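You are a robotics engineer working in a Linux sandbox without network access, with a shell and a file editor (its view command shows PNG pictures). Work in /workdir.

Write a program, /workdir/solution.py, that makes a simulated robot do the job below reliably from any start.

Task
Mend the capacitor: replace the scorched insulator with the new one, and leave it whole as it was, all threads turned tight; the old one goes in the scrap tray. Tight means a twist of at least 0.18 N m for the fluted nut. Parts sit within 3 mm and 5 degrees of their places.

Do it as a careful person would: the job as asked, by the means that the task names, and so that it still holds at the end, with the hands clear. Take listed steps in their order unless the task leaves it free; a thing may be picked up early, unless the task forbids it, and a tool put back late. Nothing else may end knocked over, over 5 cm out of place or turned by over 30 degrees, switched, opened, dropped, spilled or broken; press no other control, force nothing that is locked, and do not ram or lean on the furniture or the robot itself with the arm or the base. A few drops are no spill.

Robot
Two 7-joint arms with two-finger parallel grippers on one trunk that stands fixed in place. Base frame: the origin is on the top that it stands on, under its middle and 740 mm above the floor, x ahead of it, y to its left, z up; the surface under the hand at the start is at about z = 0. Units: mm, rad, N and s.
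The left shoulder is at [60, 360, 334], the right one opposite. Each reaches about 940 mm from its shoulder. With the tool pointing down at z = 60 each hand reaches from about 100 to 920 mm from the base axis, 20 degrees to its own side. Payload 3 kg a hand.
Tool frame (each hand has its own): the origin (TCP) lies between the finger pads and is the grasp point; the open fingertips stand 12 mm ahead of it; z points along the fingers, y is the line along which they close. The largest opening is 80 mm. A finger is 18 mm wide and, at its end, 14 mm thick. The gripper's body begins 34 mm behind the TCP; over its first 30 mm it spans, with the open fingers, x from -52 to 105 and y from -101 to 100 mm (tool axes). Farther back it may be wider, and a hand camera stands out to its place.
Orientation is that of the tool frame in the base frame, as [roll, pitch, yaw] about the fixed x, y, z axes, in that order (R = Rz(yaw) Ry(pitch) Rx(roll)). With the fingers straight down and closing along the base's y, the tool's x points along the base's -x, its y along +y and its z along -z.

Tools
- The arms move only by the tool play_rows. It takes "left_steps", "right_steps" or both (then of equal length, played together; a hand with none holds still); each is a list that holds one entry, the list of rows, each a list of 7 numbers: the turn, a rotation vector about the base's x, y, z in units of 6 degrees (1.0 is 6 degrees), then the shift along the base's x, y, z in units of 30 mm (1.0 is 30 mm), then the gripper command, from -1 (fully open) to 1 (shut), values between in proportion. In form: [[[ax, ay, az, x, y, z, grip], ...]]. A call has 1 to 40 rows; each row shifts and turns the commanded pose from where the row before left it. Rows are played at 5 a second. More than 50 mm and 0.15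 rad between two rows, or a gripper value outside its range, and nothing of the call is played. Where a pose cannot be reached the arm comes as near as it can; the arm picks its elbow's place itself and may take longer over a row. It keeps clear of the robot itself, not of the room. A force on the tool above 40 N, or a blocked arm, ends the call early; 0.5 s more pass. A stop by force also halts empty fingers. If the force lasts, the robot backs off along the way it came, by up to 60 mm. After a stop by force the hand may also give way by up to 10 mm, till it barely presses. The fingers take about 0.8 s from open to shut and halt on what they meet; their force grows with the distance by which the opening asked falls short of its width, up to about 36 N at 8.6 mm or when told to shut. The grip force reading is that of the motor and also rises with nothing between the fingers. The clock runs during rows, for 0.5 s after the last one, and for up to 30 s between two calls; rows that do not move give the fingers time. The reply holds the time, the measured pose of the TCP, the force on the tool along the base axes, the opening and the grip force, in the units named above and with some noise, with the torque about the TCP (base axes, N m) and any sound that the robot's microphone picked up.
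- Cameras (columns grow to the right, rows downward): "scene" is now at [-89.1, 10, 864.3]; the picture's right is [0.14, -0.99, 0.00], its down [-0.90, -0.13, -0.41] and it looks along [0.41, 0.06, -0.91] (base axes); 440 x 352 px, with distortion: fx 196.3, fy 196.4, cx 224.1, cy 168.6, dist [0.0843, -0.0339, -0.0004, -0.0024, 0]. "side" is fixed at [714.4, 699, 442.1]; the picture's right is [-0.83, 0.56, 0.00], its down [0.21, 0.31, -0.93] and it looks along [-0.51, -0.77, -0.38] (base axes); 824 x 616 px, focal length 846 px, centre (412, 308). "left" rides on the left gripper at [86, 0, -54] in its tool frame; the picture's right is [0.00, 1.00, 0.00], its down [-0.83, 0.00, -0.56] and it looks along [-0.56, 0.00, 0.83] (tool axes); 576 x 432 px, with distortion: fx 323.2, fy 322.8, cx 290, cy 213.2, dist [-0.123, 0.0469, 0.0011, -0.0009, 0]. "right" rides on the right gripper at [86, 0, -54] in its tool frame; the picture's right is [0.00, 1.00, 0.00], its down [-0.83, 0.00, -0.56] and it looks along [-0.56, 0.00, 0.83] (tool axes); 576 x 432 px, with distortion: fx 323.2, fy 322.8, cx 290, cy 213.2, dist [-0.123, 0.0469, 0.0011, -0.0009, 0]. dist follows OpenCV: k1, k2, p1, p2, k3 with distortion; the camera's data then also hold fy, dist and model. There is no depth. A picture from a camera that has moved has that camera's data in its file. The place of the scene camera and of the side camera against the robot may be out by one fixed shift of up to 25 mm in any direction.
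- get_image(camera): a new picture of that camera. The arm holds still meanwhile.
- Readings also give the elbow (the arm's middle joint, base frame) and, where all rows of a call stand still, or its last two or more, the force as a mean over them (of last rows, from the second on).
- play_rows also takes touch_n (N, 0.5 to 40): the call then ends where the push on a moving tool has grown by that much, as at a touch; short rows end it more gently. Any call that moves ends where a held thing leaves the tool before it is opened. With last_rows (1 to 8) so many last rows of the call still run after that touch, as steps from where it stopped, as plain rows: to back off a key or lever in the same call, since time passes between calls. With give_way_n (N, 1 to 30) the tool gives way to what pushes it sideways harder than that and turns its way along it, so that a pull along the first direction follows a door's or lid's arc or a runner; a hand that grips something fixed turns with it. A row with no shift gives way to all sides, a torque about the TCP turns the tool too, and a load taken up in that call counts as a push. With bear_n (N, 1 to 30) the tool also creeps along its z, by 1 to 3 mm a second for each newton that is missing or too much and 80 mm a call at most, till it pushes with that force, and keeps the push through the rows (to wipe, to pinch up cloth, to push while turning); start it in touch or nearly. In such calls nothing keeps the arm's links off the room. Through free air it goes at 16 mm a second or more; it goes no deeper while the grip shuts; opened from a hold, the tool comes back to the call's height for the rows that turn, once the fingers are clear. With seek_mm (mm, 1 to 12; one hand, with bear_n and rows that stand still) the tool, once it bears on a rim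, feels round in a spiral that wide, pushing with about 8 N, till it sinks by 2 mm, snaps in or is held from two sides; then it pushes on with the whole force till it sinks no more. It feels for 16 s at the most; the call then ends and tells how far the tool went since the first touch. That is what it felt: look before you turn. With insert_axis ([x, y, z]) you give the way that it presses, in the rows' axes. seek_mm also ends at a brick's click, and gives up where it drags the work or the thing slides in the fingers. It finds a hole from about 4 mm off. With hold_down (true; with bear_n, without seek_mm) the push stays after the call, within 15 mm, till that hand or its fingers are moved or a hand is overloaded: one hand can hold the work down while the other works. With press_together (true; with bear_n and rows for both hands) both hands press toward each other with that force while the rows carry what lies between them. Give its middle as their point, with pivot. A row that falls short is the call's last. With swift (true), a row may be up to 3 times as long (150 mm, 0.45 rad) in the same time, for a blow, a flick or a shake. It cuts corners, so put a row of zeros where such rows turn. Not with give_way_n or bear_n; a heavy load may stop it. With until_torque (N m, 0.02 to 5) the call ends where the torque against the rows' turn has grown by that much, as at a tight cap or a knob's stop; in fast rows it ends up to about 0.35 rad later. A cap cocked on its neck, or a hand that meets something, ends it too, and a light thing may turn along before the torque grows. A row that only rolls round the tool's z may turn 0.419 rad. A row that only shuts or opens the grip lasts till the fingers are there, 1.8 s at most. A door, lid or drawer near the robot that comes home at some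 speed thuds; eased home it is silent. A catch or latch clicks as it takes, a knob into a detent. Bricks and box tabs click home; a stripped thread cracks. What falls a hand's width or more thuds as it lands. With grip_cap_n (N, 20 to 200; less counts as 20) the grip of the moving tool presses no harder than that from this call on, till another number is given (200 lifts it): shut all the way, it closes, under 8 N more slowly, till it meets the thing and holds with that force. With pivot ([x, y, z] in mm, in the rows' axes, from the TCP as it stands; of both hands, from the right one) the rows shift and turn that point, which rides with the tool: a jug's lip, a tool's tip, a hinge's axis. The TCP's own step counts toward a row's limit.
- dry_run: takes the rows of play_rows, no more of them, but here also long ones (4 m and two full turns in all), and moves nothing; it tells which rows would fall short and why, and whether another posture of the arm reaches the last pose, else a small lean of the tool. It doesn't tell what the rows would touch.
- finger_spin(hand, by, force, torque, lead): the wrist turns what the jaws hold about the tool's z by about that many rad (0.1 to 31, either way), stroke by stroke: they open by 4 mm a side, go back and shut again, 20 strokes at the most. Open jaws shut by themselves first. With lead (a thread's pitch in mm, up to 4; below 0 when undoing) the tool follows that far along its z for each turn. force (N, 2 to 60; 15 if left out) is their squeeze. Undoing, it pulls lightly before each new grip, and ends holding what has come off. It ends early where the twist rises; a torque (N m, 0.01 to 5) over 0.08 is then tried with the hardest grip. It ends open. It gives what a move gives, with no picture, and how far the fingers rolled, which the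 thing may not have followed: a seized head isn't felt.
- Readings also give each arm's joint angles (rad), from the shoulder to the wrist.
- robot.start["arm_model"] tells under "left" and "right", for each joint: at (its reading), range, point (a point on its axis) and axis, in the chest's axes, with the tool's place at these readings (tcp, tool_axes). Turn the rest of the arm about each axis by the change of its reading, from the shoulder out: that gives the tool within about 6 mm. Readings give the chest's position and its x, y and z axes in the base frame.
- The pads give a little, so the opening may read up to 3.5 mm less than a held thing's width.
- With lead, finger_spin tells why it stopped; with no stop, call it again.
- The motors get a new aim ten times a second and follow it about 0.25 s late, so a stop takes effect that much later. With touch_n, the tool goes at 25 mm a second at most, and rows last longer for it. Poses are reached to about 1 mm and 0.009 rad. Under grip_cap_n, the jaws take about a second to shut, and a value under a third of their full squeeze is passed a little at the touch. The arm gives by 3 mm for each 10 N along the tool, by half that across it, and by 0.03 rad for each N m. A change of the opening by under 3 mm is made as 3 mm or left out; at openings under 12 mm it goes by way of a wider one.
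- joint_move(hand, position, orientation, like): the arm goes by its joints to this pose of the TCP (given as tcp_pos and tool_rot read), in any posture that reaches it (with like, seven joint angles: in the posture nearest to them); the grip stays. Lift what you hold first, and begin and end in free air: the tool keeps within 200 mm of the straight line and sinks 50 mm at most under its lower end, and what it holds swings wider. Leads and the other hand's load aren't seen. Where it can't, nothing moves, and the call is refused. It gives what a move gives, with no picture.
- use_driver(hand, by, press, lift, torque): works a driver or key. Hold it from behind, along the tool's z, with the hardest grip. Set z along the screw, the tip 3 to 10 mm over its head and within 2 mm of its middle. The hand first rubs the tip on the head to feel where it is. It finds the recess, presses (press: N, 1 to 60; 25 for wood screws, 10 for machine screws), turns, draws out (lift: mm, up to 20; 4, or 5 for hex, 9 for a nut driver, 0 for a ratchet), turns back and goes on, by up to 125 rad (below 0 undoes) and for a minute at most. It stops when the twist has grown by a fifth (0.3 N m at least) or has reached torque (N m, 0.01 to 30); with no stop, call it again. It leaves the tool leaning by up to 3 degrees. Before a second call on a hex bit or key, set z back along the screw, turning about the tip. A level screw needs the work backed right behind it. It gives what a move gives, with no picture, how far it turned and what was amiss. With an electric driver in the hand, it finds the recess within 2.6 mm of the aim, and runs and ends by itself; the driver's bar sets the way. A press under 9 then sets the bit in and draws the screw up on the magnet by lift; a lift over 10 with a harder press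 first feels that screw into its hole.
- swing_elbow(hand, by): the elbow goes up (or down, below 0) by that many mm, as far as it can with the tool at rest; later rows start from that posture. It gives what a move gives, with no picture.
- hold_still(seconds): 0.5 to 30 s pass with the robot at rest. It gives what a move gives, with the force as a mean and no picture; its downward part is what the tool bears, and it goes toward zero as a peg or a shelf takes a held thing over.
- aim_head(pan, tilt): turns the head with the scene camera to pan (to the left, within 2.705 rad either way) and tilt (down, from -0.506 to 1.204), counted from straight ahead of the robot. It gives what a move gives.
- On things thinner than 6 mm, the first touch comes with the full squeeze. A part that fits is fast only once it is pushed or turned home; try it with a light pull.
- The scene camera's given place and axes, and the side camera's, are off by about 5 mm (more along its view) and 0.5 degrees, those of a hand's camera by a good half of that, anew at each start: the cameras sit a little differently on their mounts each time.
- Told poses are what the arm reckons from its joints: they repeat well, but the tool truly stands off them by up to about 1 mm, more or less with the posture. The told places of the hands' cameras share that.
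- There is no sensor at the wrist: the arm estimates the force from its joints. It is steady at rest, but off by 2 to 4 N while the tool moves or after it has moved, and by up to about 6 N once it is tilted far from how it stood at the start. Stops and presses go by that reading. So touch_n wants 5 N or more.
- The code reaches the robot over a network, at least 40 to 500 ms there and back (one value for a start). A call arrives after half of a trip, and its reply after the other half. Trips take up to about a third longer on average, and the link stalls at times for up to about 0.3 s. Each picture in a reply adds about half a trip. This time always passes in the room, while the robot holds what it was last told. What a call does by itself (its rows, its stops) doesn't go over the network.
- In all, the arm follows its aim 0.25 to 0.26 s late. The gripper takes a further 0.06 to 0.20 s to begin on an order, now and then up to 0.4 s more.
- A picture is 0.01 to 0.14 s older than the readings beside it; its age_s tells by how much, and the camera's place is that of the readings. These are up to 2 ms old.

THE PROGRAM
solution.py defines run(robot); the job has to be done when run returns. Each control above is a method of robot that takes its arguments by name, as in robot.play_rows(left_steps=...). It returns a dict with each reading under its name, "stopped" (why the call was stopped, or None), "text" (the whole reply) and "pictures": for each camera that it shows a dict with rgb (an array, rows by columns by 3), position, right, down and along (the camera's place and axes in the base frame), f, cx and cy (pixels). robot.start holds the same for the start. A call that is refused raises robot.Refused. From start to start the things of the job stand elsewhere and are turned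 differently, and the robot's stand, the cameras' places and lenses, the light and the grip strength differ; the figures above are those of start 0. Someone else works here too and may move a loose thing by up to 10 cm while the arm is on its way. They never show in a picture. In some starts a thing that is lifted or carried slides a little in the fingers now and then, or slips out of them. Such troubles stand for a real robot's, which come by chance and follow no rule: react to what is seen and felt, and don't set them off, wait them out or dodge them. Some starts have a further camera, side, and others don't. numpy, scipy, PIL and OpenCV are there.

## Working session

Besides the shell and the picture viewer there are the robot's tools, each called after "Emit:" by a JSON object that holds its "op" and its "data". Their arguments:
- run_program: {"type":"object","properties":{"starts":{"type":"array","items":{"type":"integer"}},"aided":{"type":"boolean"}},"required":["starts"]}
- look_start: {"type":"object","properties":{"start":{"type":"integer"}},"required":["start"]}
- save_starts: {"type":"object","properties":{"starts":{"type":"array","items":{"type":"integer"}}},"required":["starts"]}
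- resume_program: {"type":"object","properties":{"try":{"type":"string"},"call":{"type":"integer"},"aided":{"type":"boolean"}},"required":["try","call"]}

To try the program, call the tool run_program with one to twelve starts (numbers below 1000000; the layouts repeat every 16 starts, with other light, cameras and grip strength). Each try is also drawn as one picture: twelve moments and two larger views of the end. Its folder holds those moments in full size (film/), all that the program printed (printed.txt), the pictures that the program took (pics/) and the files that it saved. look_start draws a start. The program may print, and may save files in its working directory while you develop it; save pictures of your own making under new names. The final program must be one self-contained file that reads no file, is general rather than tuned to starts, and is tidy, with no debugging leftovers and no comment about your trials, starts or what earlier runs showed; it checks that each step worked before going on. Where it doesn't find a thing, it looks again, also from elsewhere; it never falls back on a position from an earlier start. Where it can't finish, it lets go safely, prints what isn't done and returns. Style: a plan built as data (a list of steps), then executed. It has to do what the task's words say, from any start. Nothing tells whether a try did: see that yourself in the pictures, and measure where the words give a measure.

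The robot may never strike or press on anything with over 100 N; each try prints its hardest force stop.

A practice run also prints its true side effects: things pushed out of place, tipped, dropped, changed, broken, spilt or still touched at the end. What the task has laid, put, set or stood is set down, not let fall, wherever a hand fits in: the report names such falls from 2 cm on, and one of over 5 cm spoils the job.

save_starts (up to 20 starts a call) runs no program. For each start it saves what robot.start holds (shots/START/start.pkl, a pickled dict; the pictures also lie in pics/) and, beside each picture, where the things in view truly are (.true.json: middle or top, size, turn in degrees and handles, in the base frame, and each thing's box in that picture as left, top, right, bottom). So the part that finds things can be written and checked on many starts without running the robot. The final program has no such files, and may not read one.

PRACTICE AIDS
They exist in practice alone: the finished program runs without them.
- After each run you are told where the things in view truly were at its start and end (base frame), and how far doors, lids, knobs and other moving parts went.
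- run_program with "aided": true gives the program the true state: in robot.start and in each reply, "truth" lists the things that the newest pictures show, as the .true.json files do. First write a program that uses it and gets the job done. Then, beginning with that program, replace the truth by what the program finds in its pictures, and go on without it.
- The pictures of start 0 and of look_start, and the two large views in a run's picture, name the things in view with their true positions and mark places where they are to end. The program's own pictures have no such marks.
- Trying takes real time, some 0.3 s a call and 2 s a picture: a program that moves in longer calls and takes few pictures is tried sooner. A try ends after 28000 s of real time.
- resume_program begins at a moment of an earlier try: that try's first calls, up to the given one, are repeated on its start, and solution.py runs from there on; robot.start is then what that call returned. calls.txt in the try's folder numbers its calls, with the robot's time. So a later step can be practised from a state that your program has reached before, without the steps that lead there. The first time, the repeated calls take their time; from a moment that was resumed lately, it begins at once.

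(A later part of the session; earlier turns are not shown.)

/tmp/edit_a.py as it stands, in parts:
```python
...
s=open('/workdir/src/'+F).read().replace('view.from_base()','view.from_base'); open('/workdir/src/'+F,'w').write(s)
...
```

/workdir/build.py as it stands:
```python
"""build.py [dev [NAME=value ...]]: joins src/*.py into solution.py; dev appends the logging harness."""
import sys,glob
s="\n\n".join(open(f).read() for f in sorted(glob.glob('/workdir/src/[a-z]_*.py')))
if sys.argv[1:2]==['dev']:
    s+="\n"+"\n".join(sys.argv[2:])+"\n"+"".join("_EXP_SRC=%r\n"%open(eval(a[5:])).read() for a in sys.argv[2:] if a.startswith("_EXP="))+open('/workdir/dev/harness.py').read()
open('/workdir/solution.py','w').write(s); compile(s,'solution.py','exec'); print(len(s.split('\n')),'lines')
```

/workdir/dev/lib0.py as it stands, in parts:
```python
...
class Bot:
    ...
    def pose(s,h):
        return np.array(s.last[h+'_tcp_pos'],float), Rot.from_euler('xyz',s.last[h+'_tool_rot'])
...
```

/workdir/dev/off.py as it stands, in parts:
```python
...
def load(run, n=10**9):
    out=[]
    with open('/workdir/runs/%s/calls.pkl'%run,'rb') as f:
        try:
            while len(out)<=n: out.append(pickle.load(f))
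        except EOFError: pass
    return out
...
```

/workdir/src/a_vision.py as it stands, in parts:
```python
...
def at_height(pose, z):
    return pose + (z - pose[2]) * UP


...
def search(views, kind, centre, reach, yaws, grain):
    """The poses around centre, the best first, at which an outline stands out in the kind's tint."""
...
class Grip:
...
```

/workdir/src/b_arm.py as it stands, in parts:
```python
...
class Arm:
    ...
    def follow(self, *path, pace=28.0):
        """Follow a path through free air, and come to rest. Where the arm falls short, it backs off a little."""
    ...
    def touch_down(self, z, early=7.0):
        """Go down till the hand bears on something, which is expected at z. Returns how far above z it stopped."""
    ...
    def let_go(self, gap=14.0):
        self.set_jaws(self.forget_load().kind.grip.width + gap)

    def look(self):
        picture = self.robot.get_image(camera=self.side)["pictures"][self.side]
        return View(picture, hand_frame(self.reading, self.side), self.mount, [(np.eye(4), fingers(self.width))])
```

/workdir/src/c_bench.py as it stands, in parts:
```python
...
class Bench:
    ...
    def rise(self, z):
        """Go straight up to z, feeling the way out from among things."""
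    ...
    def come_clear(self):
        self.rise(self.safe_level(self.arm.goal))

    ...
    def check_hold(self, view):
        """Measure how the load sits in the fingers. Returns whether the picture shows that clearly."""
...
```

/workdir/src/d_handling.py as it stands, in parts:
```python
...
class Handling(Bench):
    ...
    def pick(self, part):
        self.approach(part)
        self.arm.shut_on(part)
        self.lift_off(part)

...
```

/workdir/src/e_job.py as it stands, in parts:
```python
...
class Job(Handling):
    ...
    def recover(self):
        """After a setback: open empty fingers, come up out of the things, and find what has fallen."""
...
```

```bash
cd /workdir; awk '$1>=284 && $1<=363' runs/024_start13/log.txt | grep -vE "PIC|choose|dry:" | sed -E 's/q \[.*//' | cut -c1-220 | head -90
```

```text
 285  407.8  travel([382.5 -165.7 40.7 1.305 0.002 -0.000]) -> None at [382.1 -166.4 61.2 1.304 0.002 -0.002] 
 286  410.0  feel(23.02) -> False at [382.0 -165.9 23.4 1.304 0.002 -0.004] F [-0.7, 1.3, 0.3]
 287  412.0  feel(7.02,pace=1.50,force=7) -> True at [382.1 -166.3 16.4 1.304 0.002 -0.002] F [0.3, 1.0, 0.4]
 287  412.0  touch_down(16.02) -> 0.38 
 289  414.4  feel(32.02,force=12) -> False at [381.8 -166.3 32.2 1.304 0.002 -0.003] F [-0.8, 0.8, 0.1]
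 294  419.2 travel([376.3 -187.4 180.0 1.305]) -> None at [375.4 -188.3 179.3 1.304 0.002 -0.003] 
 295  419.2 recognise(scrap tray,(view)) -> True 0.91[383.4 -162.7 -3.9 -1.845] TRUE d=[2.4 3.3] dz=-4 dyaw=-1 tilt=0
 296  419.2 recognise(scorched insulator,(view)) -> True 0.99[382.0 -166.2 3.8 1.297] TRUE d=[ 0.  -0.2] dz=-1 dyaw=-1 tilt=0
 296  419.2 ===== put on new insulator real 661 cpu 27
 296  419.2 fetch(new insulator)
 296  419.2  approach(new insulator)
 300  423.5   travel([234.1 -80.8 123.7 1.558]) -> None at [233.2 -81.0 123.7 1.556 -0.002 0.001] 
 301  423.5   recognise(new insulator,(view)) -> True 0.97[234.7 -81.8 21.7 -1.588] TRUE d=[-0.3  0.2] dz=-1 dyaw=-1 tilt=0
 303  427.9   feel(68.70) -> False at [233.9 -81.9 68.4 1.556 -0.002 0.001] F [0.3, 0.5, 1.5]
 304  427.9   recognise(new insulator,(view)) -> True 0.98[234.8 -82.0 21.9 -1.588] TRUE d=[-0.2  0. ] dz=-1 dyaw=-1 tilt=0
 307  430.5   settle([234.8 -82.0 68.7 1.554]) -> None e [0.2 0.5 -0.3 0.002 -0.002 0.001] trim [0.3 0.5 0.6 -0.002]
 308  432.5   feel(34.70) -> False at [234.5 -81.9 34.6 1.556 -0.002 0.001] F [0.7, 0.8, 1.1]
 309  433.9   feel(28.70,pace=2) -> False at [234.7 -81.9 28.8 1.556 -0.002 0.001] F [0.3, 0.9, 1.0]
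 310  435.5  lift_off(new insulator)
 310  435.5   take_up(new insulator) -> None hold [0.0 -0.0 -6.9 -3.142 -0.002 0.000] w 53.5 f 38.0
 311  437.5   feel(53.70,pace=4,force=12) -> False at [234.6 -81.8 53.8 1.556 -0.002 0.001] F [-0.4, 1.0, -0.4]
 312  437.5  check_hold(view) -> True 0.97[-0.4 0.3 -6.8 -3.145] hold [-0.4 0.3 -6.8 -3.145] TRUE d=[ 0.3 -0.2] dz=-1 dyaw=-1 tilt=0
 312  437.5 lower_onto_studs(new insulator)
 312  437.5  sight_past_load(capacitor)
 316  442.0   travel([389.5 92.2 150.0 1.228]) -> None at [388.8 91.6 149.1 1.235 -0.002 -0.004] 
 317  442.0   recognise(capacitor,(view)) -> True 0.89[299.4 152.7 0.0 1.225] TRUE d=[0.4 0.7] dz=0 dyaw=-1 tilt=0
 320  448.1  travel([298.9 152.4 113.9 4.370]) -> None at [298.7 151.9 112.4 4.371 0.002 -0.006] 
 321  448.1  check_hold(view) -> True 0.98[-0.4 0.3 -6.8 -3.145 0.001 0.000] hold [-0.4 0.3 -6.8 -3.145 0.001 0.000] TRUE d=[0.1 0.2] dz=0 dyaw=-1 tilt=0
 324  451.3  settle([298.9 152.4 105.8 4.371 0.001 0.000]) -> None e [-0.0 -0.2 -0.1 -0.000 0.004 -0.001] trim [0.6 0.7 1.1 0.000]
 325  453.5  feel(90.84,pace=1.50,force=6.50) -> True at [298.9 152.0 97.8 4.371 0.007 -0.001] F [-0.5, -0.6, -0.7]
 326  467.9  PLAY_ROWS {'bear_n': 8, 'seek_mm': 5} ["right joints allow a turn about the tool's z of: [5.934, -1.047]", 'the right tool went since the first touch: [1.2, 0.3, -5.9]', 'stopped in row 3 (right hand): it sa
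 326  467.9  seek() -> None at [300.3 152.5 48.8 4.360 0.044 -0.010]
 327  469.2  feel(45.84,pace=1.50,force=7) -> True at [300.2 152.4 48.8 4.360 0.042 -0.009] F [-0.6, -0.5, 0.8]
 327  469.2  touch_down(54.84) -> -6.04 
 327  469.2  -> -6.04 
 327  469.2 recover()
 328  472.2  feel(104.35,force=12) -> False at [300.6 152.1 104.0 4.360 0.042 -0.009] F [-1.1, 1.6, -1.8]
 329  473.4 fetch(new insulator)
 330  473.4  check_hold(view) -> True 0.55[2.4 -1.0 -3.3 -3.166 0.003 0.000] 0.48[-1.8 0.2 -1.3 -3.154 0.026 0.000] hold [2.4 -1.0 -3.3 -3.166 0.003 0.000] TRUE d=[-1.5 -0.8] dz=-4 dyaw=-3 tilt=4
 330  473.4 lower_onto_studs(new insulator)
 330  473.4  sight_past_load(capacitor)
 336  476.8   travel([207.7 209.6 150.0 4.391]) -> None at [207.3 209.5 149.6 4.393 -0.002 0.007] 
 337  476.8   recognise(capacitor,(view)) -> True 0.85[298.9 149.6 0.5 1.224] TRUE d=[-0.1 -1.4] dz=1 dyaw=-1 tilt=0
 340  479.4  travel([300.7 151.6 110.9 4.389 0.003 0.000]) -> None at [300.2 151.7 110.3 4.393 -0.002 0.007] 
 341  479.4  check_hold(view) -> True 0.59[2.5 -1.1 -3.4 -3.167 0.004 0.000] 0.56[0.0 0.7 1.0 -3.135 0.032 0.000] hold [2.5 -1.1 -3.4 -3.167 0.004 0.000] TRUE d=[-1.6 -1.3] dz=-4 dyaw=-2 tilt=5
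 342  481.3  settle([300.7 151.6 102.9 4.390 0.004 0.000]) -> None e [-0.4 -0.2 -0.5 0.002 -0.006 0.006] trim [0.0 0.0 0.0 0.000]
 343  484.1  feel(87.89,pace=1.50,force=6.50) -> False at [300.8 151.7 88.8 4.393 -0.007 0.007] F [-0.2, 0.2, 3.9]
 344  485.4  feel(58.89) -> True at [300.8 151.9 82.9 4.395 -0.003 0.004] F [0.4, 1.5, 0.5]
 345  486.9  feel(42.89,pace=1.50,force=7) -> True at [300.6 152.6 81.7 4.392 -0.005 0.007] F [-0.6, 1.7, 1.7]
 346  488.3  feel(42.89,pace=1.50,force=7) -> True at [300.2 152.2 80.9 4.387 -0.002 0.002] F [-0.9, 5.4, -1.7]
 347  489.8  feel(42.89,pace=1.50,force=7) -> True at [300.1 152.3 78.9 4.385 -0.000 0.002] F [-0.8, 1.4, 1.5]
 348  491.2  feel(42.89,pace=1.50,force=7) -> True at [300.1 152.3 78.8 4.385 -0.000 0.002] F [-0.6, 1.4, 1.6]
 348  491.2  touch_down(51.89) -> 26.91 
 348  491.2  -> 26.91 
 348  491.2 recover()
 349  492.8  feel(98.89,force=12) -> False at [301.1 151.6 98.9 4.394 -0.000 0.002] F [0.3, 1.7, 0.3]
 350  494.0 fetch(new insulator)
 351  494.0  check_hold(view) -> True 0.86[1.8 0.7 0.4 -3.154 0.177 0.000] 0.60[2.6 -0.6 -2.5 -3.170 0.139 0.000] hold [1.8 0.7 0.4 -3.154 0.177 0.000] TRUE d=[ 0.6 -0.8] dz=-0 dyaw=-1 tilt=11
 351  494.0  lay_aside(new insulator)
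 351  494.0   SETBACK the hand has no way to lay the new insulator aside
 351  494.0 recover()
 352  496.5 fetch(new insulator)
 353  496.5  check_hold(view) -> True 0.87[1.7 0.7 0.5 -3.153 0.177 0.000] hold [1.7 0.7 0.5 -3.153 0.177 0.000] TRUE d=[ 0.9 -1.1] dz=0 dyaw=-1 tilt=11
 353  496.5  lay_aside(new insulator)
 353  496.5   SETBACK the hand has no way to lay the new insulator aside
 353  496.5 recover()
 353  496.5 fetch(new insulator)
 354  496.5  check_hold(view) -> True 0.87[1.7 0.7 0.5 -3.153 0.177 0.000] hold [1.7 0.7 0.5 -3.153 0.177 0.000] TRUE d=[ 0.9 -1.1] dz=0 dyaw=-1 tilt=11
 354  496.5  lay_aside(new insulator)
 354  496.5   SETBACK the hand has no way to lay the new insulator aside
 354  496.5 recover()
 354  496.5 fetch(new insulator)
 355  496.5  check_hold(view) -> True 0.86[1.7 0.7 0.5 -3.154 0.177 0.000] hold [1.7 0.7 0.5 -3.154 0.177 0.000] TRUE d=[ 0.9 -1.1] dz=0 dyaw=-1 tilt=11
 355  496.5  lay_aside(new insulator)
 355  496.5   SETBACK the hand has no way to lay the new insulator aside
 355  496.5 recover()
 355  496.5 lay_aside(new insulator)
 355  496.5  SETBACK the hand has no way to lay the new insulator aside
 356  500.9 feel(6.53) -> True at [300.8 151.8 82.8 4.394 -0.000 0.002] F [-0.9, 1.0, 0.3]
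 357  502.7 feel(-9.47,pace=1.50,force=7) -> True at [299.9 152.1 78.6 4.392 -0.000 0.002] F [-1.4, 0.5, 2.2]
 358  504.0 feel(-9.47,pace=1.50,force=7) -> True at [299.9 152.1 78.5 4.392 0.004 0.002] F [-1.6, 0.4, 2.0]
 358  504.0 touch_down(-0.47) -> 78.97 
 363  510.6 JOINT_MOVE {} [] [300.4, 151.2, 329.9] 67.7 [0.855, 0.056, 0.279, 2.007, -0.014, 1.08, -3.252]
 363  510.6 travel([300.7 151.6 330.0 4.390]) -> None at [300.4 151.2 329.9 4.394 -0.000 -0.004] 
 363  510.6 END real 794
```

```bash
cd /workdir; cat > dev/e40.py <<'EOF'
arm=job.arm; part=job.things['terminal plate']; EDGE=part.kind; POST=replace(EDGE,grip=Grip(14,26,30))
def shake(tag):
    z=arm.goal[2]; res=[]
    try:
        for k in range(3):
            arm.follow(at_height(arm.goal,z+50),pace=20); arm.follow(at_height(arm.goal,z),pace=28)
            job.check_hold(arm.look()); res.append('%.1f/%.3f/%.3f'%(arm.hold[2],arm.hold[3],arm.hold[4]))
        arm.touch_down(-arm.hold[2]); arm.let_go(); part.pose[2]=0; job.rise(arm.goal[2]+40)
    except Setback as e:
        res.append('SLIP'); part.lost=False; part.fell=False; part.pose[2]=0; job.come_clear()
    print(tag,'%.0f'%arm.reading['clock'],' '.join(res))
shake('edge')
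for i in range(8):
    part.kind=EDGE if i%2 else POST
    try: job.pick(part)
    except Setback as e: print(e); job.recover(); continue
    shake('edge' if i%2 else 'post')
EOF
python3 build.py dev "_REPLAY=('/workdir/runs/024_start4',343)" "_EXP='/workdir/dev/e40.py'"; grep -A12 "^326\|^ *326" runs/024_start13/calls.txt | head -3 | cut -c1-200; grep -h "seek_mm" runs/02[34]*/log.txt | sed -E "s/.*'the right tool went/went/" | cut -c1-260; sed -n 341,345p runs/024_start4/calls.txt | cut -c1-100
```

```text
1910 lines
326 467.9 s play_rows
327 469.2 s play_rows
328 472.2 s play_rows
went since the first touch: [1.4, -2.5, -15.2]', 'stopped in row 3 (right hand): it sank and bears again, or is held from two sides; the commanded pose is now the measured one'] [323.5, 112.9, 89.6] 24.8 [1.136, 0.394, -0.07, 2.248, 0.058, 0.501, -1.054]
went since the first touch: [-0.4, -0.4, -0.3]', 'stopped in row 3 (right hand): it sank and bears again, or is held from two sides; the commanded pose is now the measured one'] [276.5, 200.4, 89.6] 24.4 [1.073, 0.52, 0.126, 2.035, -0.096, 0.578, -0.791]
went since the first touch: [1.2, 0.3, -5.9]', 'stopped in row 3 (right hand): it sank and bears again, or is held from two sides; the commanded pose is now the measured one'] [300.3, 152.5, 48.8] 53.8 [0.822, 0.557, 0.278, 2.161, -0.325, 0.421, -3.007]
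went since the first touch: [-0.1, -1.2, -14.4]', 'stopped in row 3 (right hand): it sank and bears again, or is held from two sides; the commanded pose is now the measured one'] [245.0, 244.3, 89.7] 24.4 [1.084, 0.6, 0.197, 1.897, -0.194, 0.656, -2.22]
341 491.2 s play_rows
342 493.2 s play_rows
343 493.3 s get_image
344 493.8 s dry_run
345 493.9 s dry_run
```

Emit:
{"op": "resume_program", "data": {"try": "024_start4", "call": 343, "aided": true}}

```text
start 4: the program ran to its end; ended at 801 s after 226 calls; force stops 0; side effects: none; picture: runs/025_start4/film.png
truly, at the start (base frame, mm): capacitor chassis middle [276.0, 180.0, 46.0], turned -72.0 degrees; stand-off middle [260.0, 228.0, 28.0], turned -72.0 degrees; stand-off middle [291.0, 133.0, 28.0], turned -72.0 degrees; new insulator middle [243.0, -64.0, 25.0], turned -107.0 degrees; terminal plate middle [276.0, 180.0, 72.0], turned -72.0 degrees; clamp bridge middle [276.0, 180.0, 64.0], turned -72.0 degrees; fluted nut middle [260.0, 228.0, 76.0], turned -72.0 degrees; fluted nut middle [291.0, 133.0, 76.0], turned -72.0 degrees; scorched insulator middle [276.0, 180.0, 50.0], turned -72.0 degrees; scrap top [430.0, -145.0, 4.0], turned -82.0 degrees; leaflet middle [545.0, 242.0, 133.0], turned -79.0 degrees; scrap tray middle [430.0, -145.0, 18.0], turned -82.0 degrees; spares carton middle [650.0, 650.0, 85.0], turned -93.0 degrees; plate rest middle [240.0, 400.0, 11.0], turned -90.0 degrees; insulator rest middle [243.0, -64.0, 11.0], turned -107.0 degrees
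truly, at the end (base frame, mm): capacitor chassis middle [275.0, 180.0, 46.0], turned -72.0 degrees; stand-off middle [260.0, 227.0, 28.0], turned -72.0 degrees; stand-off middle [290.0, 132.0, 28.0], turned -72.0 degrees; lower plate middle [275.0, 180.0, 45.0], turned -72.0 degrees; new insulator middle [275.0, 179.0, 51.0], turned -72.0 degrees; terminal plate middle [125.0, 147.0, 19.0], turned -80.0 degrees; clamp bridge middle [176.0, 15.0, 5.0], turned -130.0 degrees; fluted nut middle [320.0, -92.0, 7.0], turned -6.0 degrees; fluted nut middle [356.0, 28.0, 7.0], turned -48.0 degrees; scorched insulator middle [427.0, -147.0, 7.0], turned -82.0 degrees; scrap top [428.0, -146.0, 4.0], turned -82.0 degrees; insulator rest middle [243.0, -64.0, 11.0], turned -107.0 degrees; plate rest middle [240.0, 400.0, 11.0], turned -90.0 degrees; leaflet middle [545.0, 242.0, 133.0], turned -79.0 degrees; scrap tray middle [428.0, -146.0, 18.0], turned -82.0 degrees
edge 522 SLIP
post 555 -38.6/-0.004/-0.000 -38.7/-0.003/-0.001 -38.7/-0.003/-0.001
edge 589 -12.5/-0.004/0.004 -12.5/-0.004/0.004 -12.5/-0.004/0.004
post 625 -25.2/0.005/-0.005 -25.2/0.005/-0.004 -25.2/0.005/-0.004
edge 659 -12.8/-0.004/0.004 -12.8/-0.004/0.004 -12.8/-0.004/0.004
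post 695 -25.1/0.004/-0.002 -25.1/0.004/-0.003 -25.1/0.004/-0.002
edge 730 -12.6/-0.003/0.004 -12.6/-0.003/0.004 -12.6/-0.003/0.004
post 768 -25.7/0.005/-0.002 -25.7/0.005/-0.003 -25.7/0.005/-0.003
edge 801 -12.6/-0.003/0.002 -12.6/-0.003/0.003 -12.6/-0.003/0.002
calls 569 clock 801 real 293
```

```bash
cd /workdir; grep -H "UNEXP" runs/02[345]*/log.txt | sed 's/runs.//; s/.log.txt//' | cut -c1-170; echo; grep -H "UNEXP\|slipped" runs/01[6-9]*/log.txt | sed 's/runs.//; s/.log.txt//' | cut -c1-170; python3 - <<'EOF'
import re,glob
for f in sorted(glob.glob('/workdir/runs/0[12][0-9]_*/log.txt')):
    last=None;o=[]
    for l in open(f):
        m=re.search(r'take_up\((.*)\) -> None hold \[(\S+) (\S+) (\S+) ',l)
        if m: last=(m.group(1),float(m.group(2)),float(m.group(4)))
        m=re.search(r'check_hold.* hold \[(\S+) (\S+) (\S+) (\S+?)(?: (\S+) \S+)?\]',l)
        if m and last and (abs(float(m.group(3))-last[2])>1.3 or abs(float(m.group(1))-last[1])>1.8): o.append('%s@%s dz %.1f dx %.1f p %s'%(last[0],l.split()[1],float(m.group(3))-last[2],float(m.group(1))-last[1],m.group(5))); last=(last[0],float(m.group(1)),float(m.group(3)))
    if o: print(f.split('/')[-2],o)
EOF
```

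```text
024_start0: 373  650.7   UNEXPECTED terminal plate [148.0, 23.0, 19.0] yaw 9.0 tilt 0 was [151.  96.  19.]
024_start5: 385  523.1   UNEXPECTED terminal plate [307.0, 10.0, 19.0] yaw -88.0 tilt 0 was [ 355. -117.   44.]
024_start5: 398  544.6   UNEXPECTED terminal plate [308.0, 87.0, 19.0] yaw -88.0 tilt 0 was [307.  10.  19.]

018_start15:   8   16.8  UNEXPECTED fluted nut [75.0, 184.0, 76.0] yaw -158.0 tilt 0 was [167. 222.  76.]
018_start3:   8   17.4  UNEXPECTED fluted nut [188.0, 97.0, 76.0] yaw -83.0 tilt 0 was [176. 196.  76.]
018_start3: 561  742.8   SETBACK the clamp bridge slipped out of the fingers
018_start4:   8   18.6  UNEXPECTED fluted nut [291.0, 133.0, 76.0] yaw -72.0 tilt 0 was [260. 228.  76.]
018_start4: 334  539.1   UNEXPECTED clamp bridge [124.0, 98.0, 5.0] yaw -44.0 tilt 0 was [141.   4.   5.]
018_start8:   9   25.0  UNEXPECTED fluted nut [302.0, 41.0, 76.0] yaw -67.0 tilt 0 was [264. 133.  76.]
018_start9:   8   18.7  UNEXPECTED fluted nut [161.0, 78.0, 76.0] yaw -75.0 tilt 0 was [136. 175.  76.]
019_start11: 314  564.4  SETBACK the new insulator slipped out of the fingers
019_start13: 343  537.6   UNEXPECTED clamp bridge [497.0, -87.0, 5.0] yaw -110.0 tilt 0 was [ 560. -116.    5.]
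019_start3: 115  204.2   SETBACK the first nut slipped out of the fingers
019_start3: 146  248.4   SETBACK the first nut slipped out of the fingers
019_start3: 167  280.2  UNEXPECTED fluted nut [-6.0, 121.0, 7.0] yaw 162.0 tilt 0 was [175. 195.  76.]
019_start5: 428  620.9   UNEXPECTED fluted nut [386.0, -23.0, 7.0] yaw -28.0 tilt 0 was [152. -44.   7.]
015_start0 ['first nut@246.0 dz 0.0 dx 2.0 p 0.005', 'scorched insulator@521.4 dz -0.2 dx 1.9 p 0.003', 'terminal plate@835.6 dz -2.4 dx 0.9 p 0.000', 'first nut@1106.8 dz -2.4 dx 4.0 p 0.004', 'first nut@1140.1 dz -2.6 dx 4.3 p 0.005', 'second nut@1364.2 dz 0.0 dx 2.8 p 0.003', 'second nut@1393.5 dz 1.9 dx -2.8 p 0.002', 'second nut@1499.0 dz -3.2 dx 1.2 p 0.001', 'second nut@1528.2 dz -2.0 dx 0.5 p 0.001', 'second nut@1634.4 dz -2.2 dx -0.5 p 0.001']
015_start15 ['first nut@233.8 dz 1.6 dx 2.3 p -0.002', 'second nut@403.5 dz 0.0 dx 2.4 p -0.001', 'clamp bridge@453.4 dz 0.1 dx 2.7 p -0.007', 'terminal plate@502.1 dz 0.6 dx 2.2 p -0.001']
015_start5 ['first nut@194.7 dz -1.7 dx -0.6 p -0.002']
016_start0 ['first nut@246.0 dz 0.0 dx 2.0 p 0.005', 'scorched insulator@521.4 dz -0.2 dx 1.9 p 0.003']
018_start4 ['terminal plate@516.3 dz -4.6 dx -0.1 p 0.001']
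019_start5 ['clamp bridge@583.8 dz -3.3 dx -0.2 p -0.006']
024_start13 ['new insulator@473.4 dz 3.6 dx 2.4 p 0.003', 'new insulator@494.0 dz 3.7 dx -0.6 p 0.177']
024_start3 ['clamp bridge@639.4 dz -3.5 dx -0.1 p -0.030']
025_start4 ['terminal plate@540.6 dz -13.3 dx -0.1 p None']
```

```bash
cd /workdir; for s in 3 2 7; do echo "== $s"; grep -B4 -A3 -E "force|blocked" runs/024_start$s/log.txt | grep -E -B4 -A3 "stopped in.*(force|blocked)|stopped:.*force" | grep -vE "PIC|choose|dry:" | sed -E 's/q \[.*//; s/.right joints allow[^]]*\]//' | cut -c1-330 | head -12; done; awk '$1>=660 && $1<=700' runs/024_start7/log.txt | grep -vE "PIC|choose|dry:" | sed -E 's/q \[.*//' | cut -c1-200 | head -30
```

```text
== 3
 340  512.9  travel([364.2 -124.5 39.9 1.615 0.002 0.000]) -> None at [363.6 -125.0 60.3 1.618 0.002 -0.001] 
 341  515.2  feel(23.01) -> False at [364.0 -124.5 22.8 1.617 0.002 -0.002] F [-0.5, 0.1, -1.9]
 342  517.5  feel(7.01,pace=1.50,force=7) -> True at [364.1 -124.1 16.8 1.618 0.001 0.001] F [-0.2, 0.8, -1.6]
 342  517.5  touch_down(16.01) -> 0.79 
 343  518.5  PLAY_ROWS {} [", 'stops so far: 1, the hardest at 40 N', 'stopped in row 1 (right hand): the force on the tool passed its limit at 40 N (the readings are from after the stop); the commanded pose is now the measured one'] [364.8, -123.8, 18.9] 60.5 [0.799, 0.354, -0.073, 2.709, 0.272, 0.08, -1.159]
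 344  519.8  feel(32.26,force=12) -> False at [364.0 -124.1 30.7 1.617 0.001 -0.006] F [0.6, 0.1, -0.2]
 349  525.2 travel([372.6 -145.8 180.0 1.927]) -> None at [372.4 -146.3 178.3 1.926 0.003 0.002] 
== 2
 328  470.4   recognise(new insulator,(view)) -> True 0.98[476.0 -199.9 0.2 -1.194] TRUE d=[-0.   0.1] dz=-0 dyaw=-0 tilt=0
 330  472.4   settle([476.0 -199.9 51.7 1.948]) -> None e [-0.3 0.1 0.1 0.003 0.002 -0.000] trim [-0.3 0.4 0.5 0.002]
 331  474.4   feel(17.70) -> False at [475.9 -199.6 17.3 1.953 0.002 0.001] F [0.2, 1.9, 2.2]
 332  475.9   feel(11.70,pace=2) -> False at [476.3 -199.5 12.1 1.952 -0.000 -0.001] F [0.0, 1.6, 4.1]
 333  476.9  PLAY_ROWS {} [", 'stops so far: 1, the hardest at 40 N', 'stopped in row 1 (right hand): the force on the tool passed its limit at 40 N (the readings are from after the stop); the commanded pose is now the measured one'] [475.3, -199.6, 12.3] 65.5 [0.131, 0.457, 0.164, 2.51, -0.379, 0.197, -1.302]
 334  478.8  lift_off(new insulator)
 334  478.8   take_up(new insulator) -> None hold [-0.4 0.0 -12.3 -3.142] w 53.1 f 37.6
 335  480.8   feel(37.30,pace=4,force=12) -> False at [475.3 -199.5 37.1 1.953 -0.000 0.004] F [-0.3, -0.3, -1.6]
== 7
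 676 1050.5   settle([195.3 124.8 125.0 4.020]) -> None e [-0.5 -0.1 0.2 0.002 0.003 0.002] trim [0.0 0.0 0.0 0.000]
 677 1052.6   feel(91.00) -> False at [194.8 124.8 90.4 4.022 0.003 0.002] F [-0.1, -0.3, -1.4]
 678 1054.0   feel(85.00,pace=2) -> False at [195.2 125.0 83.8 4.022 0.003 0.002] F [0.1, -0.4, -1.9]
 679 1055.3  take_up(capacitor) -> None hold [0.4 0.0 -83.8 -2.252 0.001 0.000] w 13.4 f 38.2
 682 1062.6  PLAY_ROWS {} [", 'stops so far: 1, the hardest at 40 N', 'stopped in row 1 (right hand): the force on the tool passed its limit at 40 N (the readings are from after the stop); the commanded pose is now the measured one'] [175.1, 150.8, 102.9] 27.9 [1.145, 0.33, 0.192, 2.321, -0.141, 0.492, -2.569]
 684 1064.1  recognise(capacitor,(view)) -> False 0.46[180.9 155.5 13.2 1.769] 0.45[180.3 149.8 12.0 1.773] TRUE d=[-0.9 -0.2] dz=15 dyaw=-6 tilt=0
 684 1064.1  hunt(capacitor)
 661 1023.1 stroke(second nut,4.02,3.62) -> None z 83.2 w 24.2 e [-0.4 -0.1 -0.0 0.003 -0.002 -0.002] F [-1.7, 0.7, -1.9]
 663 1025.3 settle([184.9 173.6 83.2 4.023],within=0.80) -> None e [-0.1 -0.4 -0.0 0.006 -0.000 -0.001] trim [0.0 0.0 0.0 0.000]
 664 1036.7 FINGER_SPIN {'hand': 'right', 'by': 2.0, 'force': 30, 'torque': 0.25, 'lead': 1.25} ['fingers rolled: 0.0', 'strokes: 2', 'stopped: the twist at the wrist rose to the torque asked for'] [1
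 665 1036.7 measure_lift(second nut) -> None 0.91[185.6 173.9 69.4 1.771] 0.90[195.6 124.8 0.2 1.770] lift 0.34 TRUE d=[ 0.6 -0.1] dz=0 dyaw=0 tilt=0
 665 1036.7 ===== put back capacitor real 1493 cpu 43
 665 1036.7 shift_capacitor([173.7 149.9 -1.5 -1.373])
 665 1036.7  approach(capacitor,<function Job.shift_capacitor.<locals>.grasps_for_both_ends at 0x7f6c8e874720>)
 671 1044.6   JOINT_MOVE {} [] [195.1, 125.3, 180.0] 30.4 [1.1, 0.108, 0.197, 2.374, -0.037, 0.667, -2.695]
 671 1044.6   travel([195.6 124.9 180.0 4.021]) -> None at [195.1 125.3 180.0 4.022 -0.004 0.004] 
 672 1044.6   recognise(capacitor,(view)) -> True 0.94[194.6 124.3 -0.1 1.771] TRUE d=[-0.4 -0.7] dz=-0 dyaw=-1 tilt=0
 674 1049.2   feel(125.00) -> False at [194.8 124.7 125.1 4.022 0.003 0.002] F [0.3, 0.3, -1.4]
 675 1049.2   recognise(capacitor,(view)) -> True 0.93[195.3 124.8 0.2 1.770] TRUE d=[ 0.3 -0.2] dz=0 dyaw=-1 tilt=0
 676 1050.5   settle([195.3 124.8 125.0 4.020]) -> None e [-0.5 -0.1 0.2 0.002 0.003 0.002] trim [0.0 0.0 0.0 0.000]
 677 1052.6   feel(91.00) -> False at [194.8 124.8 90.4 4.022 0.003 0.002] F [-0.1, -0.3, -1.4]
 678 1054.0   feel(85.00,pace=2) -> False at [195.2 125.0 83.8 4.022 0.003 0.002] F [0.1, -0.4, -1.9]
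 679 1055.3  take_up(capacitor) -> None hold [0.4 0.0 -83.8 -2.252 0.001 0.000] w 13.4 f 38.2
 682 1062.6  PLAY_ROWS {} ["right joints allow a turn about the tool's z of: [5.236, -1.745]", 'stops so far: 1, the hardest at 40 N', 'stopped in row 1 (right hand): the force on the tool passed its 
 684 1064.1  recognise(capacitor,(view)) -> False 0.46[180.9 155.5 13.2 1.769] 0.45[180.3 149.8 12.0 1.773] TRUE d=[-0.9 -0.2] dz=15 dyaw=-6 tilt=0
 684 1064.1  hunt(capacitor)
 692 1068.2   travel([187.9 165.2 260.0 4.022]) -> None at [187.6 165.0 259.3 4.020 -0.004 0.002] 
 693 1068.2   recognise(capacitor,(view),reach=200) -> True 0.82[175.9 150.0 -0.8 1.864] 0.51[175.2 150.1 12.6 1.787] TRUE d=[-0.1  0. ] dz=-1 dyaw=-0 tilt=0
 693 1068.2  SETBACK the capacitor is not where it was set down
 693 1068.2 recover()
 693 1068.2 shift_capacitor([173.7 149.9 -1.5 -1.373])
 693 1068.2  approach(capacitor,<function Job.shift_capacitor.<locals>.grasps_for_both_ends at 0x7f6c8e874720>)
 697 1072.7   travel([175.9 150.0 180.0 4.014]) -> None at [175.1 149.7 179.5 4.011 -0.006 0.002] 
 698 1072.7   recognise(capacitor,(view)) -> True 0.94[175.8 150.0 -0.1 1.864] TRUE d=[-0.2  0. ] dz=-0 dyaw=-0 tilt=0
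 700 1077.4   feel(125.00) -> False at [175.3 150.4 124.3 4.011 -0.006 0.002] F [-0.1, 0.1, -1.4]
```

```bash
cd /workdir; awk '$1>=205 && $1<=262' runs/024_start3/log.txt | grep -vE "PIC|choose|dry:" | sed -E 's/q \[.*//; s/.right joints allow[^]]*\]//' | cut -c1-220 | grep -A22 "lift_off(second" | head -40
```

```text
 220  344.0  lift_off(second nut)
 220  344.0   take_up(second nut) -> None hold [-0.6 -0.0 -14.3 0.000] w 24.3 f 35.5
 221  345.9   feel(117.17,pace=4,force=12) -> False at [203.7 192.0 117.2 4.032 0.002 0.001] F [-0.2, -0.5, -0.9]
 222  345.9 check_hold(view) -> True 0.91[-0.6 0.2 -14.3 0.000 0.005 0.000] hold [-0.6 0.2 -14.3 0.000 0.005 0.000] TRUE d=[-0.8 -0.6] dz=1 dyaw=0 tilt=0
 222  345.9 lay_aside(second nut)
 223  345.9  set_down([583.4 -92.1 14.3 3.614 -0.005 0.000])
 226  353.5   PLAY_ROWS {} [", 'stopped in row 23 (right hand): the held thing left the tool; the commanded pose is now the measured one'] [583.9, -92.6, 59.0] 0.0 [0.408, 0.562, 0.061, 2.058, -0.066, 0.531, -3.094]
 227  354.8   SETBACK the second nut slipped out of the fingers
 227  354.8 recover()
 228  356.3  track_down(second nut)
 231  359.1   travel([622.0 -67.7 220.0 3.726]) -> None at [622.2 -67.7 220.5 3.725 -0.000 0.002] 
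 232  359.1   LOST TRUTH second nut [([589.0, -92.0, 7.0], 12.0, 0), ([261.0, -19.0, 7.0], -44.0, 0)]
 235  366.9   travel([541.0 -80.9 220.0 -0.261]) -> None at [540.8 -80.6 220.3 -0.261 -0.002 0.002] 
 236  366.9   LOST TRUTH second nut [([589.0, -92.0, 7.0], 12.0, 0), ([261.0, -19.0, 7.0], -44.0, 0)]
 239  371.8   travel([595.7 -136.1 220.0 1.823]) -> None at [595.3 -135.8 220.5 1.822 -0.002 -0.000] 
 240  371.8   LOST TRUTH second nut [([589.0, -92.0, 7.0], 12.0, 0), ([261.0, -19.0, 7.0], -44.0, 0)]
 240  371.8   recognise(second nut,(view,view,view),reach=170) -> True 0.76[588.3 -91.8 0.0 3.613] 0.53[588.2 -92.1 4.0 3.613] TRUE d=[-0.7  0.2] dz=0 dyaw=0 tilt=0
 240  371.8 approach(second nut)
 244  376.8  travel([588.3 -91.8 109.0 1.829]) -> None at [587.7 -91.5 109.2 1.830 -0.002 0.002] 
 245  376.8  recognise(second nut,(view)) -> True 0.71[588.6 -91.3 0.0 3.613] 0.52[593.0 -97.7 0.0 3.613] TRUE d=[-0.4  0.7] dz=0 dyaw=0 tilt=0
 247  381.7  feel(54.00) -> False at [588.4 -91.4 54.3 1.830 -0.002 0.002] F [-0.9, -0.1, 0.5]
 248  381.7  recognise(second nut,(view)) -> True 0.83[588.6 -91.0 0.0 3.613] TRUE d=[-0.4  1. ] dz=0 dyaw=0 tilt=0
 249  382.9  settle([588.6 -91.0 54.0 1.829]) -> None e [-0.4 -0.5 0.0 0.000 -0.002 0.002] trim [0.0 0.0 0.0 0.000]
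--
 252  387.8 lift_off(second nut)
 252  387.8  take_up(second nut) -> None hold [-0.4 0.0 -14.0 -0.000 0.002 -0.000] w 25.0 f 36.0
 253  389.8  feel(39.00,pace=4,force=12) -> False at [587.8 -91.4 39.4 1.830 -0.002 0.002] F [-1.3, 0.2, -1.4]
 254  389.8 check_hold(view) -> True 0.91[-0.4 0.2 -13.8 -0.000 0.002 0.000] hold [-0.4 0.2 -13.8 -0.000 0.002 0.000] TRUE d=[-1.3  1.2] dz=1 dyaw=0 tilt=0
 254  389.8 lay_aside(second nut)
 255  389.8  set_down([500.1 -235.6 13.8 1.845 -0.002 -0.000])
 258  394.8   travel([500.1 -235.6 43.8 1.845 -0.002 -0.000]) -> None at [499.2 -235.5 58.9 1.849 -0.005 0.002] 
 259  397.1   feel(20.80) -> False at [500.4 -235.6 20.4 1.847 -0.005 0.002] F [-1.1, 0.2, 0.5]
 260  399.3   feel(4.80,pace=1.50,force=7) -> True at [500.3 -235.5 13.8 1.848 -0.005 0.002] F [-0.6, 0.4, 0.0]
 260  399.3   touch_down(13.80) -> -0.00 
 262  401.8   feel(32.02,force=12) -> False at [499.5 -235.7 31.8 1.848 -0.005 0.002] F [0.2, -0.1, -0.3]
```

```bash
cd /workdir; cat > dev/rd.py <<'EOF'
"""rd.py RUN from to: the readings of those calls."""
import pickle,sys,numpy as np
a,b=int(sys.argv[2]),int(sys.argv[3])
with open(f'/workdir/runs/{sys.argv[1]}/calls.pkl','rb') as f:
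    for n in range(b+1):
        c=pickle.load(f)
        if n>=a and isinstance(c[2],dict) and 'right_width' in c[2]:
            r=c[2]; rows=c[1].get('right_steps',[[]])[0]
            print(n,c[0],len(rows),np.round(np.sum(rows,0)[3:6]*30,1) if rows else '',r['right_tcp_pos'],r['right_tool_rot'],'F',r['right_ft_force'],'T',r['right_torque'],'w',r['right_width'],r['right_finger_force'],(r['stopped'] or '')[:50],'q6 %.2f'%r['right_joint angles'][5])
EOF
python3 dev/rd.py 024_start7 678 683; python3 dev/rd.py 024_start3 342 344;  python3 dev/rd.py 024_start2 332 335; for r in 024_start7 024_start3 024_start14 023_start6; do for n in $(grep "take_up(capacitor" runs/$r/log.txt | awk '{print $1}'); do echo $r; python3 dev/rd.py $r $n $((n+3)) | cut -c1-150; done; done 2>&1 | head -44
```

```text
678 play_rows 4 [ 0.  0. -6.] [195.2, 125.0, 83.8] [3.14, -0.003, 0.88] F [0.1, -0.4, -1.9] T [0.04, -0.06, 0.01] w 30.4 0.0  q6 0.43
679 play_rows 1 [0. 0. 0.] [195.1, 125.2, 84.0] [3.14, -0.003, 0.88] F [-0.7, 0.5, -2.0] T [0.02, -0.02, 0.06] w 13.4 38.2  q6 0.43
680 play_rows 15 [-21.8  24.9  10. ] [174.9, 149.8, 98.5] [3.139, -0.003, 0.876] F [3.2, -2.0, -20.1] T [0.01, -0.3, -0.25] w 13.0 37.9  q6 0.49
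681 play_rows 7 [  0.   0. -10.] [174.9, 150.0, 98.5] [3.138, -0.005, 0.876] F [0.7, -15.8, 4.3] T [-0.11, -0.21, -0.28] w 13.0 38.2  q6 0.49
682 play_rows 1 [0. 0. 0.] [175.1, 150.8, 102.9] [-3.142, -0.01, 0.88] F [0.9, 0.2, -2.0] T [0.0, 0.1, -0.09] w 27.9 0.1 stopped in row 1 (right hand): the force on the to q6 0.49
683 play_rows 4 [ 0.   0.  29.9] [174.7, 150.6, 132.5] [-3.142, -0.01, 0.878] F [0.0, 0.7, -4.2] T [-0.02, 0.19, -0.26] w 27.5 0.0  q6 0.56
342 play_rows 11 [  0.   0. -16.] [364.1, -124.1, 16.8] [3.141, -0.001, -1.524] F [-0.2, 0.8, -1.6] T [0.01, -0.01, -0.12] w 53.1 36.0 stopped in row 8 (right hand): the force on the to q6 0.08
343 play_rows 1 [0. 0. 0.] [364.8, -123.8, 18.9] [-3.136, -0.001, -1.525] F [-2.2, -0.5, 4.7] T [0.16, -0.27, 0.05] w 60.5 0.1 stopped in row 1 (right hand): the force on the to q6 0.08
344 play_rows 3 [ 0.   0.  13.4] [364.0, -124.1, 30.7] [-3.136, -0.001, -1.525] F [0.6, 0.1, -0.2] T [0.02, 0.11, -0.18] w 60.5 0.0  q6 0.11
332 play_rows 4 [ 0.  0. -6.] [476.3, -199.5, 12.1] [-3.141, 0.0, -1.19] F [0.0, 1.6, 4.1] T [-0.24, 0.03, -0.02] w 78.0 0.1  q6 0.19
333 play_rows 1 [0. 0. 0.] [475.3, -199.6, 12.3] [3.138, 0.0, -1.189] F [0.9, 2.2, 1.7] T [-0.19, 0.25, 0.02] w 65.5 0.0 stopped in row 1 (right hand): the force on the to q6 0.20
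334 play_rows 1 [0. 0. 0.] [476.1, -199.4, 12.3] [3.14, 0.0, -1.189] F [-0.7, 2.0, 1.2] T [-0.2, -0.13, 0.06] w 53.1 37.6  q6 0.20
335 play_rows 7 [ 0.  0. 25.] [475.3, -199.5, 37.1] [3.138, 0.0, -1.189] F [-0.3, -0.3, -1.6] T [-0.1, -0.06, -0.05] w 53.1 37.5  q6 0.25
024_start7
67 play_rows 1 [0. 0. 0.] [171.8, 149.2, 85.2] [-3.139, 0.0, 2.728] F [0.2, -1.7, 1.5] T [-0.14, 0.08, -0.11] w 13.4 38.4  q6 0.47
68 play_rows 15 [ 25.2 -23.   10. ] [195.0, 126.5, 89.1] [-3.136, -0.001, 2.732] F [-4.6, 5.0, -17.5] T [-0.17, 0.29, -0.06] w 13.4 38.6  q6 0.46
69 play_rows 7 [  0.   0. -10.] [195.0, 126.6, 89.1] [-3.138, -0.001, 2.732] F [-6.8, -5.1, 7.1] T [-0.27, 0.37, 0.01] w 13.4 38.4  q6 0.46
70 play_rows 1 [0. 0. 0.] [195.1, 126.6, 89.1] [-3.14, -0.002, 2.733] F [0.9, 0.1, -1.5] T [-0.23, 0.23, -0.02] w 28.4 0.1  q6 0.45
024_start7
679 play_rows 1 [0. 0. 0.] [195.1, 125.2, 84.0] [3.14, -0.003, 0.88] F [-0.7, 0.5, -2.0] T [0.02, -0.02, 0.06] w 13.4 38.2  q6 0.43
680 play_rows 15 [-21.8  24.9  10. ] [174.9, 149.8, 98.5] [3.139, -0.003, 0.876] F [3.2, -2.0, -20.1] T [0.01, -0.3, -0.25] w 13.0 37.9  q6 0.49
681 play_rows 7 [  0.   0. -10.] [174.9, 150.0, 98.5] [3.138, -0.005, 0.876] F [0.7, -15.8, 4.3] T [-0.11, -0.21, -0.28] w 13.0 38.2  q6 0.49
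682 play_rows 1 [0. 0. 0.] [175.1, 150.8, 102.9] [-3.142, -0.01, 0.88] F [0.9, 0.2, -2.0] T [0.0, 0.1, -0.09] w 27.9 0.1 stopped in row 1 (right hand)
024_start7
705 play_rows 1 [0. 0. 0.] [176.0, 150.6, 83.8] [3.14, 0.006, 0.871] F [-1.7, 1.4, -1.0] T [0.24, 0.11, 0.1] w 13.4 38.2  q6 0.47
706 play_rows 9 [-2.4 -0.2 10. ] [173.2, 149.9, 85.9] [3.14, 0.007, 0.775] F [-0.3, 1.7, -28.1] T [-0.17, -0.05, -0.24] w 13.4 37.9  q6 0.48
707 play_rows 7 [  0.   0. -10.] [174.2, 150.3, 84.3] [3.14, 0.007, 0.775] F [-1.7, -6.5, -6.4] T [-0.3, 0.09, -0.12] w 13.4 37.7  q6 0.47
708 play_rows 1 [0. 0. 0.] [174.2, 150.6, 84.6] [3.141, 0.005, 0.777] F [0.1, 0.3, -1.2] T [-0.08, 0.11, 0.01] w 27.5 0.0  q6 0.47
024_start3
68 play_rows 1 [0. 0. 0.] [180.9, 146.1, 85.0] [-3.14, -0.002, 2.693] F [0.8, 3.9, -0.5] T [0.28, 0.01, -0.04] w 13.4 35.8  q6 0.47
69 play_rows 16 [35.6  1.1 10. ] [212.2, 143.9, 86.9] [-3.13, -0.002, 2.7] F [-7.4, -0.5, -16.3] T [-0.04, -0.02, 0.0] w 13.4 36.7  q6 0.50
70 play_rows 7 [  0.   0. -10.] [211.3, 144.1, 86.4] [-3.133, 0.002, 2.7] F [-12.1, -12.1, 5.6] T [0.03, -0.02, 0.05] w 13.4 35.8  q6 0.49
71 play_rows 1 [0. 0. 0.] [211.0, 144.0, 86.4] [-3.135, 0.003, 2.7] F [-0.5, -0.2, -0.9] T [-0.07, -0.01, 0.04] w 28.5 0.1  q6 0.49
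024_start3
689 play_rows 1 [0. 0. 0.] [211.3, 142.8, 84.7] [3.14, 0.0, 0.843] F [-0.2, -0.5, 0.7] T [0.06, 0.1, -0.05] w 13.4 36.1  q6 0.47
690 play_rows 14 [-30.6   4.   10. ] [182.4, 143.8, 87.1] [3.14, 0.005, 0.804] F [5.9, -0.6, -17.5] T [-0.04, -0.03, 0.06] w 13.4 35.9  q6 0.47
691 play_rows 7 [  0.   0. -10.] [182.6, 144.0, 86.9] [3.14, 0.003, 0.803] F [4.1, -12.3, 7.0] T [-0.1, 0.07, 0.02] w 13.4 36.5  q6 0.47
692 play_rows 1 [0. 0. 0.] [182.7, 144.0, 86.8] [3.14, 0.003, 0.803] F [-0.5, 0.0, -0.6] T [0.03, 0.0, 0.0] w 28.5 0.0  q6 0.47
024_start14
72 play_rows 1 [0. 0. 0.] [280.2, 273.2, 84.7] [3.14, -0.002, 2.85] F [0.9, -0.8, 0.9] T [-0.14, 0.14, 0.07] w 13.3 38.9  q6 0.74
73 play_rows 8 [11.7  1.  10. ] [286.9, 272.1, 85.2] [-3.134, -0.007, 2.854] F [-6.9, -2.0, -15.4] T [0.02, 0.12, -0.05] w 13.3 39.0  q6 0.76
74 play_rows 7 [  0.   0. -10.] [287.0, 272.1, 85.2] [-3.136, -0.007, 2.852] F [-9.7, -10.1, 3.7] T [-0.13, 0.26, -0.05] w 13.3 38.6  q6 0.76
75 play_rows 1 [0. 0. 0.] [287.0, 272.1, 85.1] [-3.136, -0.007, 2.852] F [0.5, -0.5, -0.2] T [-0.02, 0.16, -0.02] w 28.3 0.1  q6 0.76
024_start14
665 play_rows 1 [0. 0. 0.] [288.0, 270.8, 84.7] [-3.141, 0.002, 0.429] F [2.3, -1.9, -0.4] T [0.18, 0.17, 0.09] w 13.3 38.4  q6 0.85
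666 play_rows 7 [-8.3  3.1 10. ] [282.2, 270.6, 85.5] [3.136, 0.006, 0.412] F [9.9, -2.5, -17.5] T [0.0, 0.25, 0.05] w 13.3 38.9  q6 0.85
667 play_rows 7 [  0.   0. -10.] [282.1, 270.7, 85.4] [3.138, 0.002, 0.41] F [6.7, -14.0, 3.4] T [-0.07, 0.34, 0.03] w 13.3 39.4  q6 0.85
668 play_rows 1 [0. 0. 0.] [282.1, 270.7, 85.5] [3.138, 0.002, 0.41] F [3.9, 0.1, -0.2] T [0.01, 0.21, 0.04] w 28.3 0.1  q6 0.85
023_start6
75 play_rows 1 [0. 0. 0.] [223.4, 244.8, 85.1] [-3.14, -0.002, -1.405] F [-0.9, -1.2, 1.4] T [0.21, -0.22, -0.05] w 13.5 38.6  q6 0.67
76 play_rows 24 [ 47.8 -34.9  10. ] [265.7, 209.7, 87.0] [3.136, -0.007, -1.402] F [-8.2, 4.0, -10.5] T [-0.1, -0.29, -0.08] w 13.5 38.0  q6 0.64
77 play_rows 7 [  0.   0. -10.] [265.8, 209.8, 87.0] [3.136, -0.007, -1.402] F [-11.7, -6.1, 9.6] T [-0.16, -0.16, -0.04] w 13.5 38.1  q6 0.64
78 play_rows 1 [0. 0. 0.] [265.7, 209.7, 86.9] [3.138, -0.005, -1.401] F [-1.9, 0.3, 2.4] T [-0.05, -0.26, -0.04] w 28.5 0.2  q6 0.64
023_start6
647 play_rows 1 [0. 0. 0.] [265.0, 209.0, 84.4] [3.14, 0.0, 0.199] F [-0.5, -3.7, 2.9] T [0.16, -0.06, -0.18] w 13.5 38.0  q6 0.60
648 play_rows 22 [-41.6  36.7  10. ] [226.4, 243.2, 87.0] [3.138, 0.0, 0.173] F [3.8, -4.1, -13.0] T [0.06, 0.0, -0.09] w 13.5 38.0  q6 0.65
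649 play_rows 7 [  0.   0. -10.] [226.4, 243.3, 87.0] [3.137, 0.0, 0.171] F [0.8, -13.0, 7.0] T [0.02, 0.01, 0.0] w 13.5 37.5  q6 0.65
```

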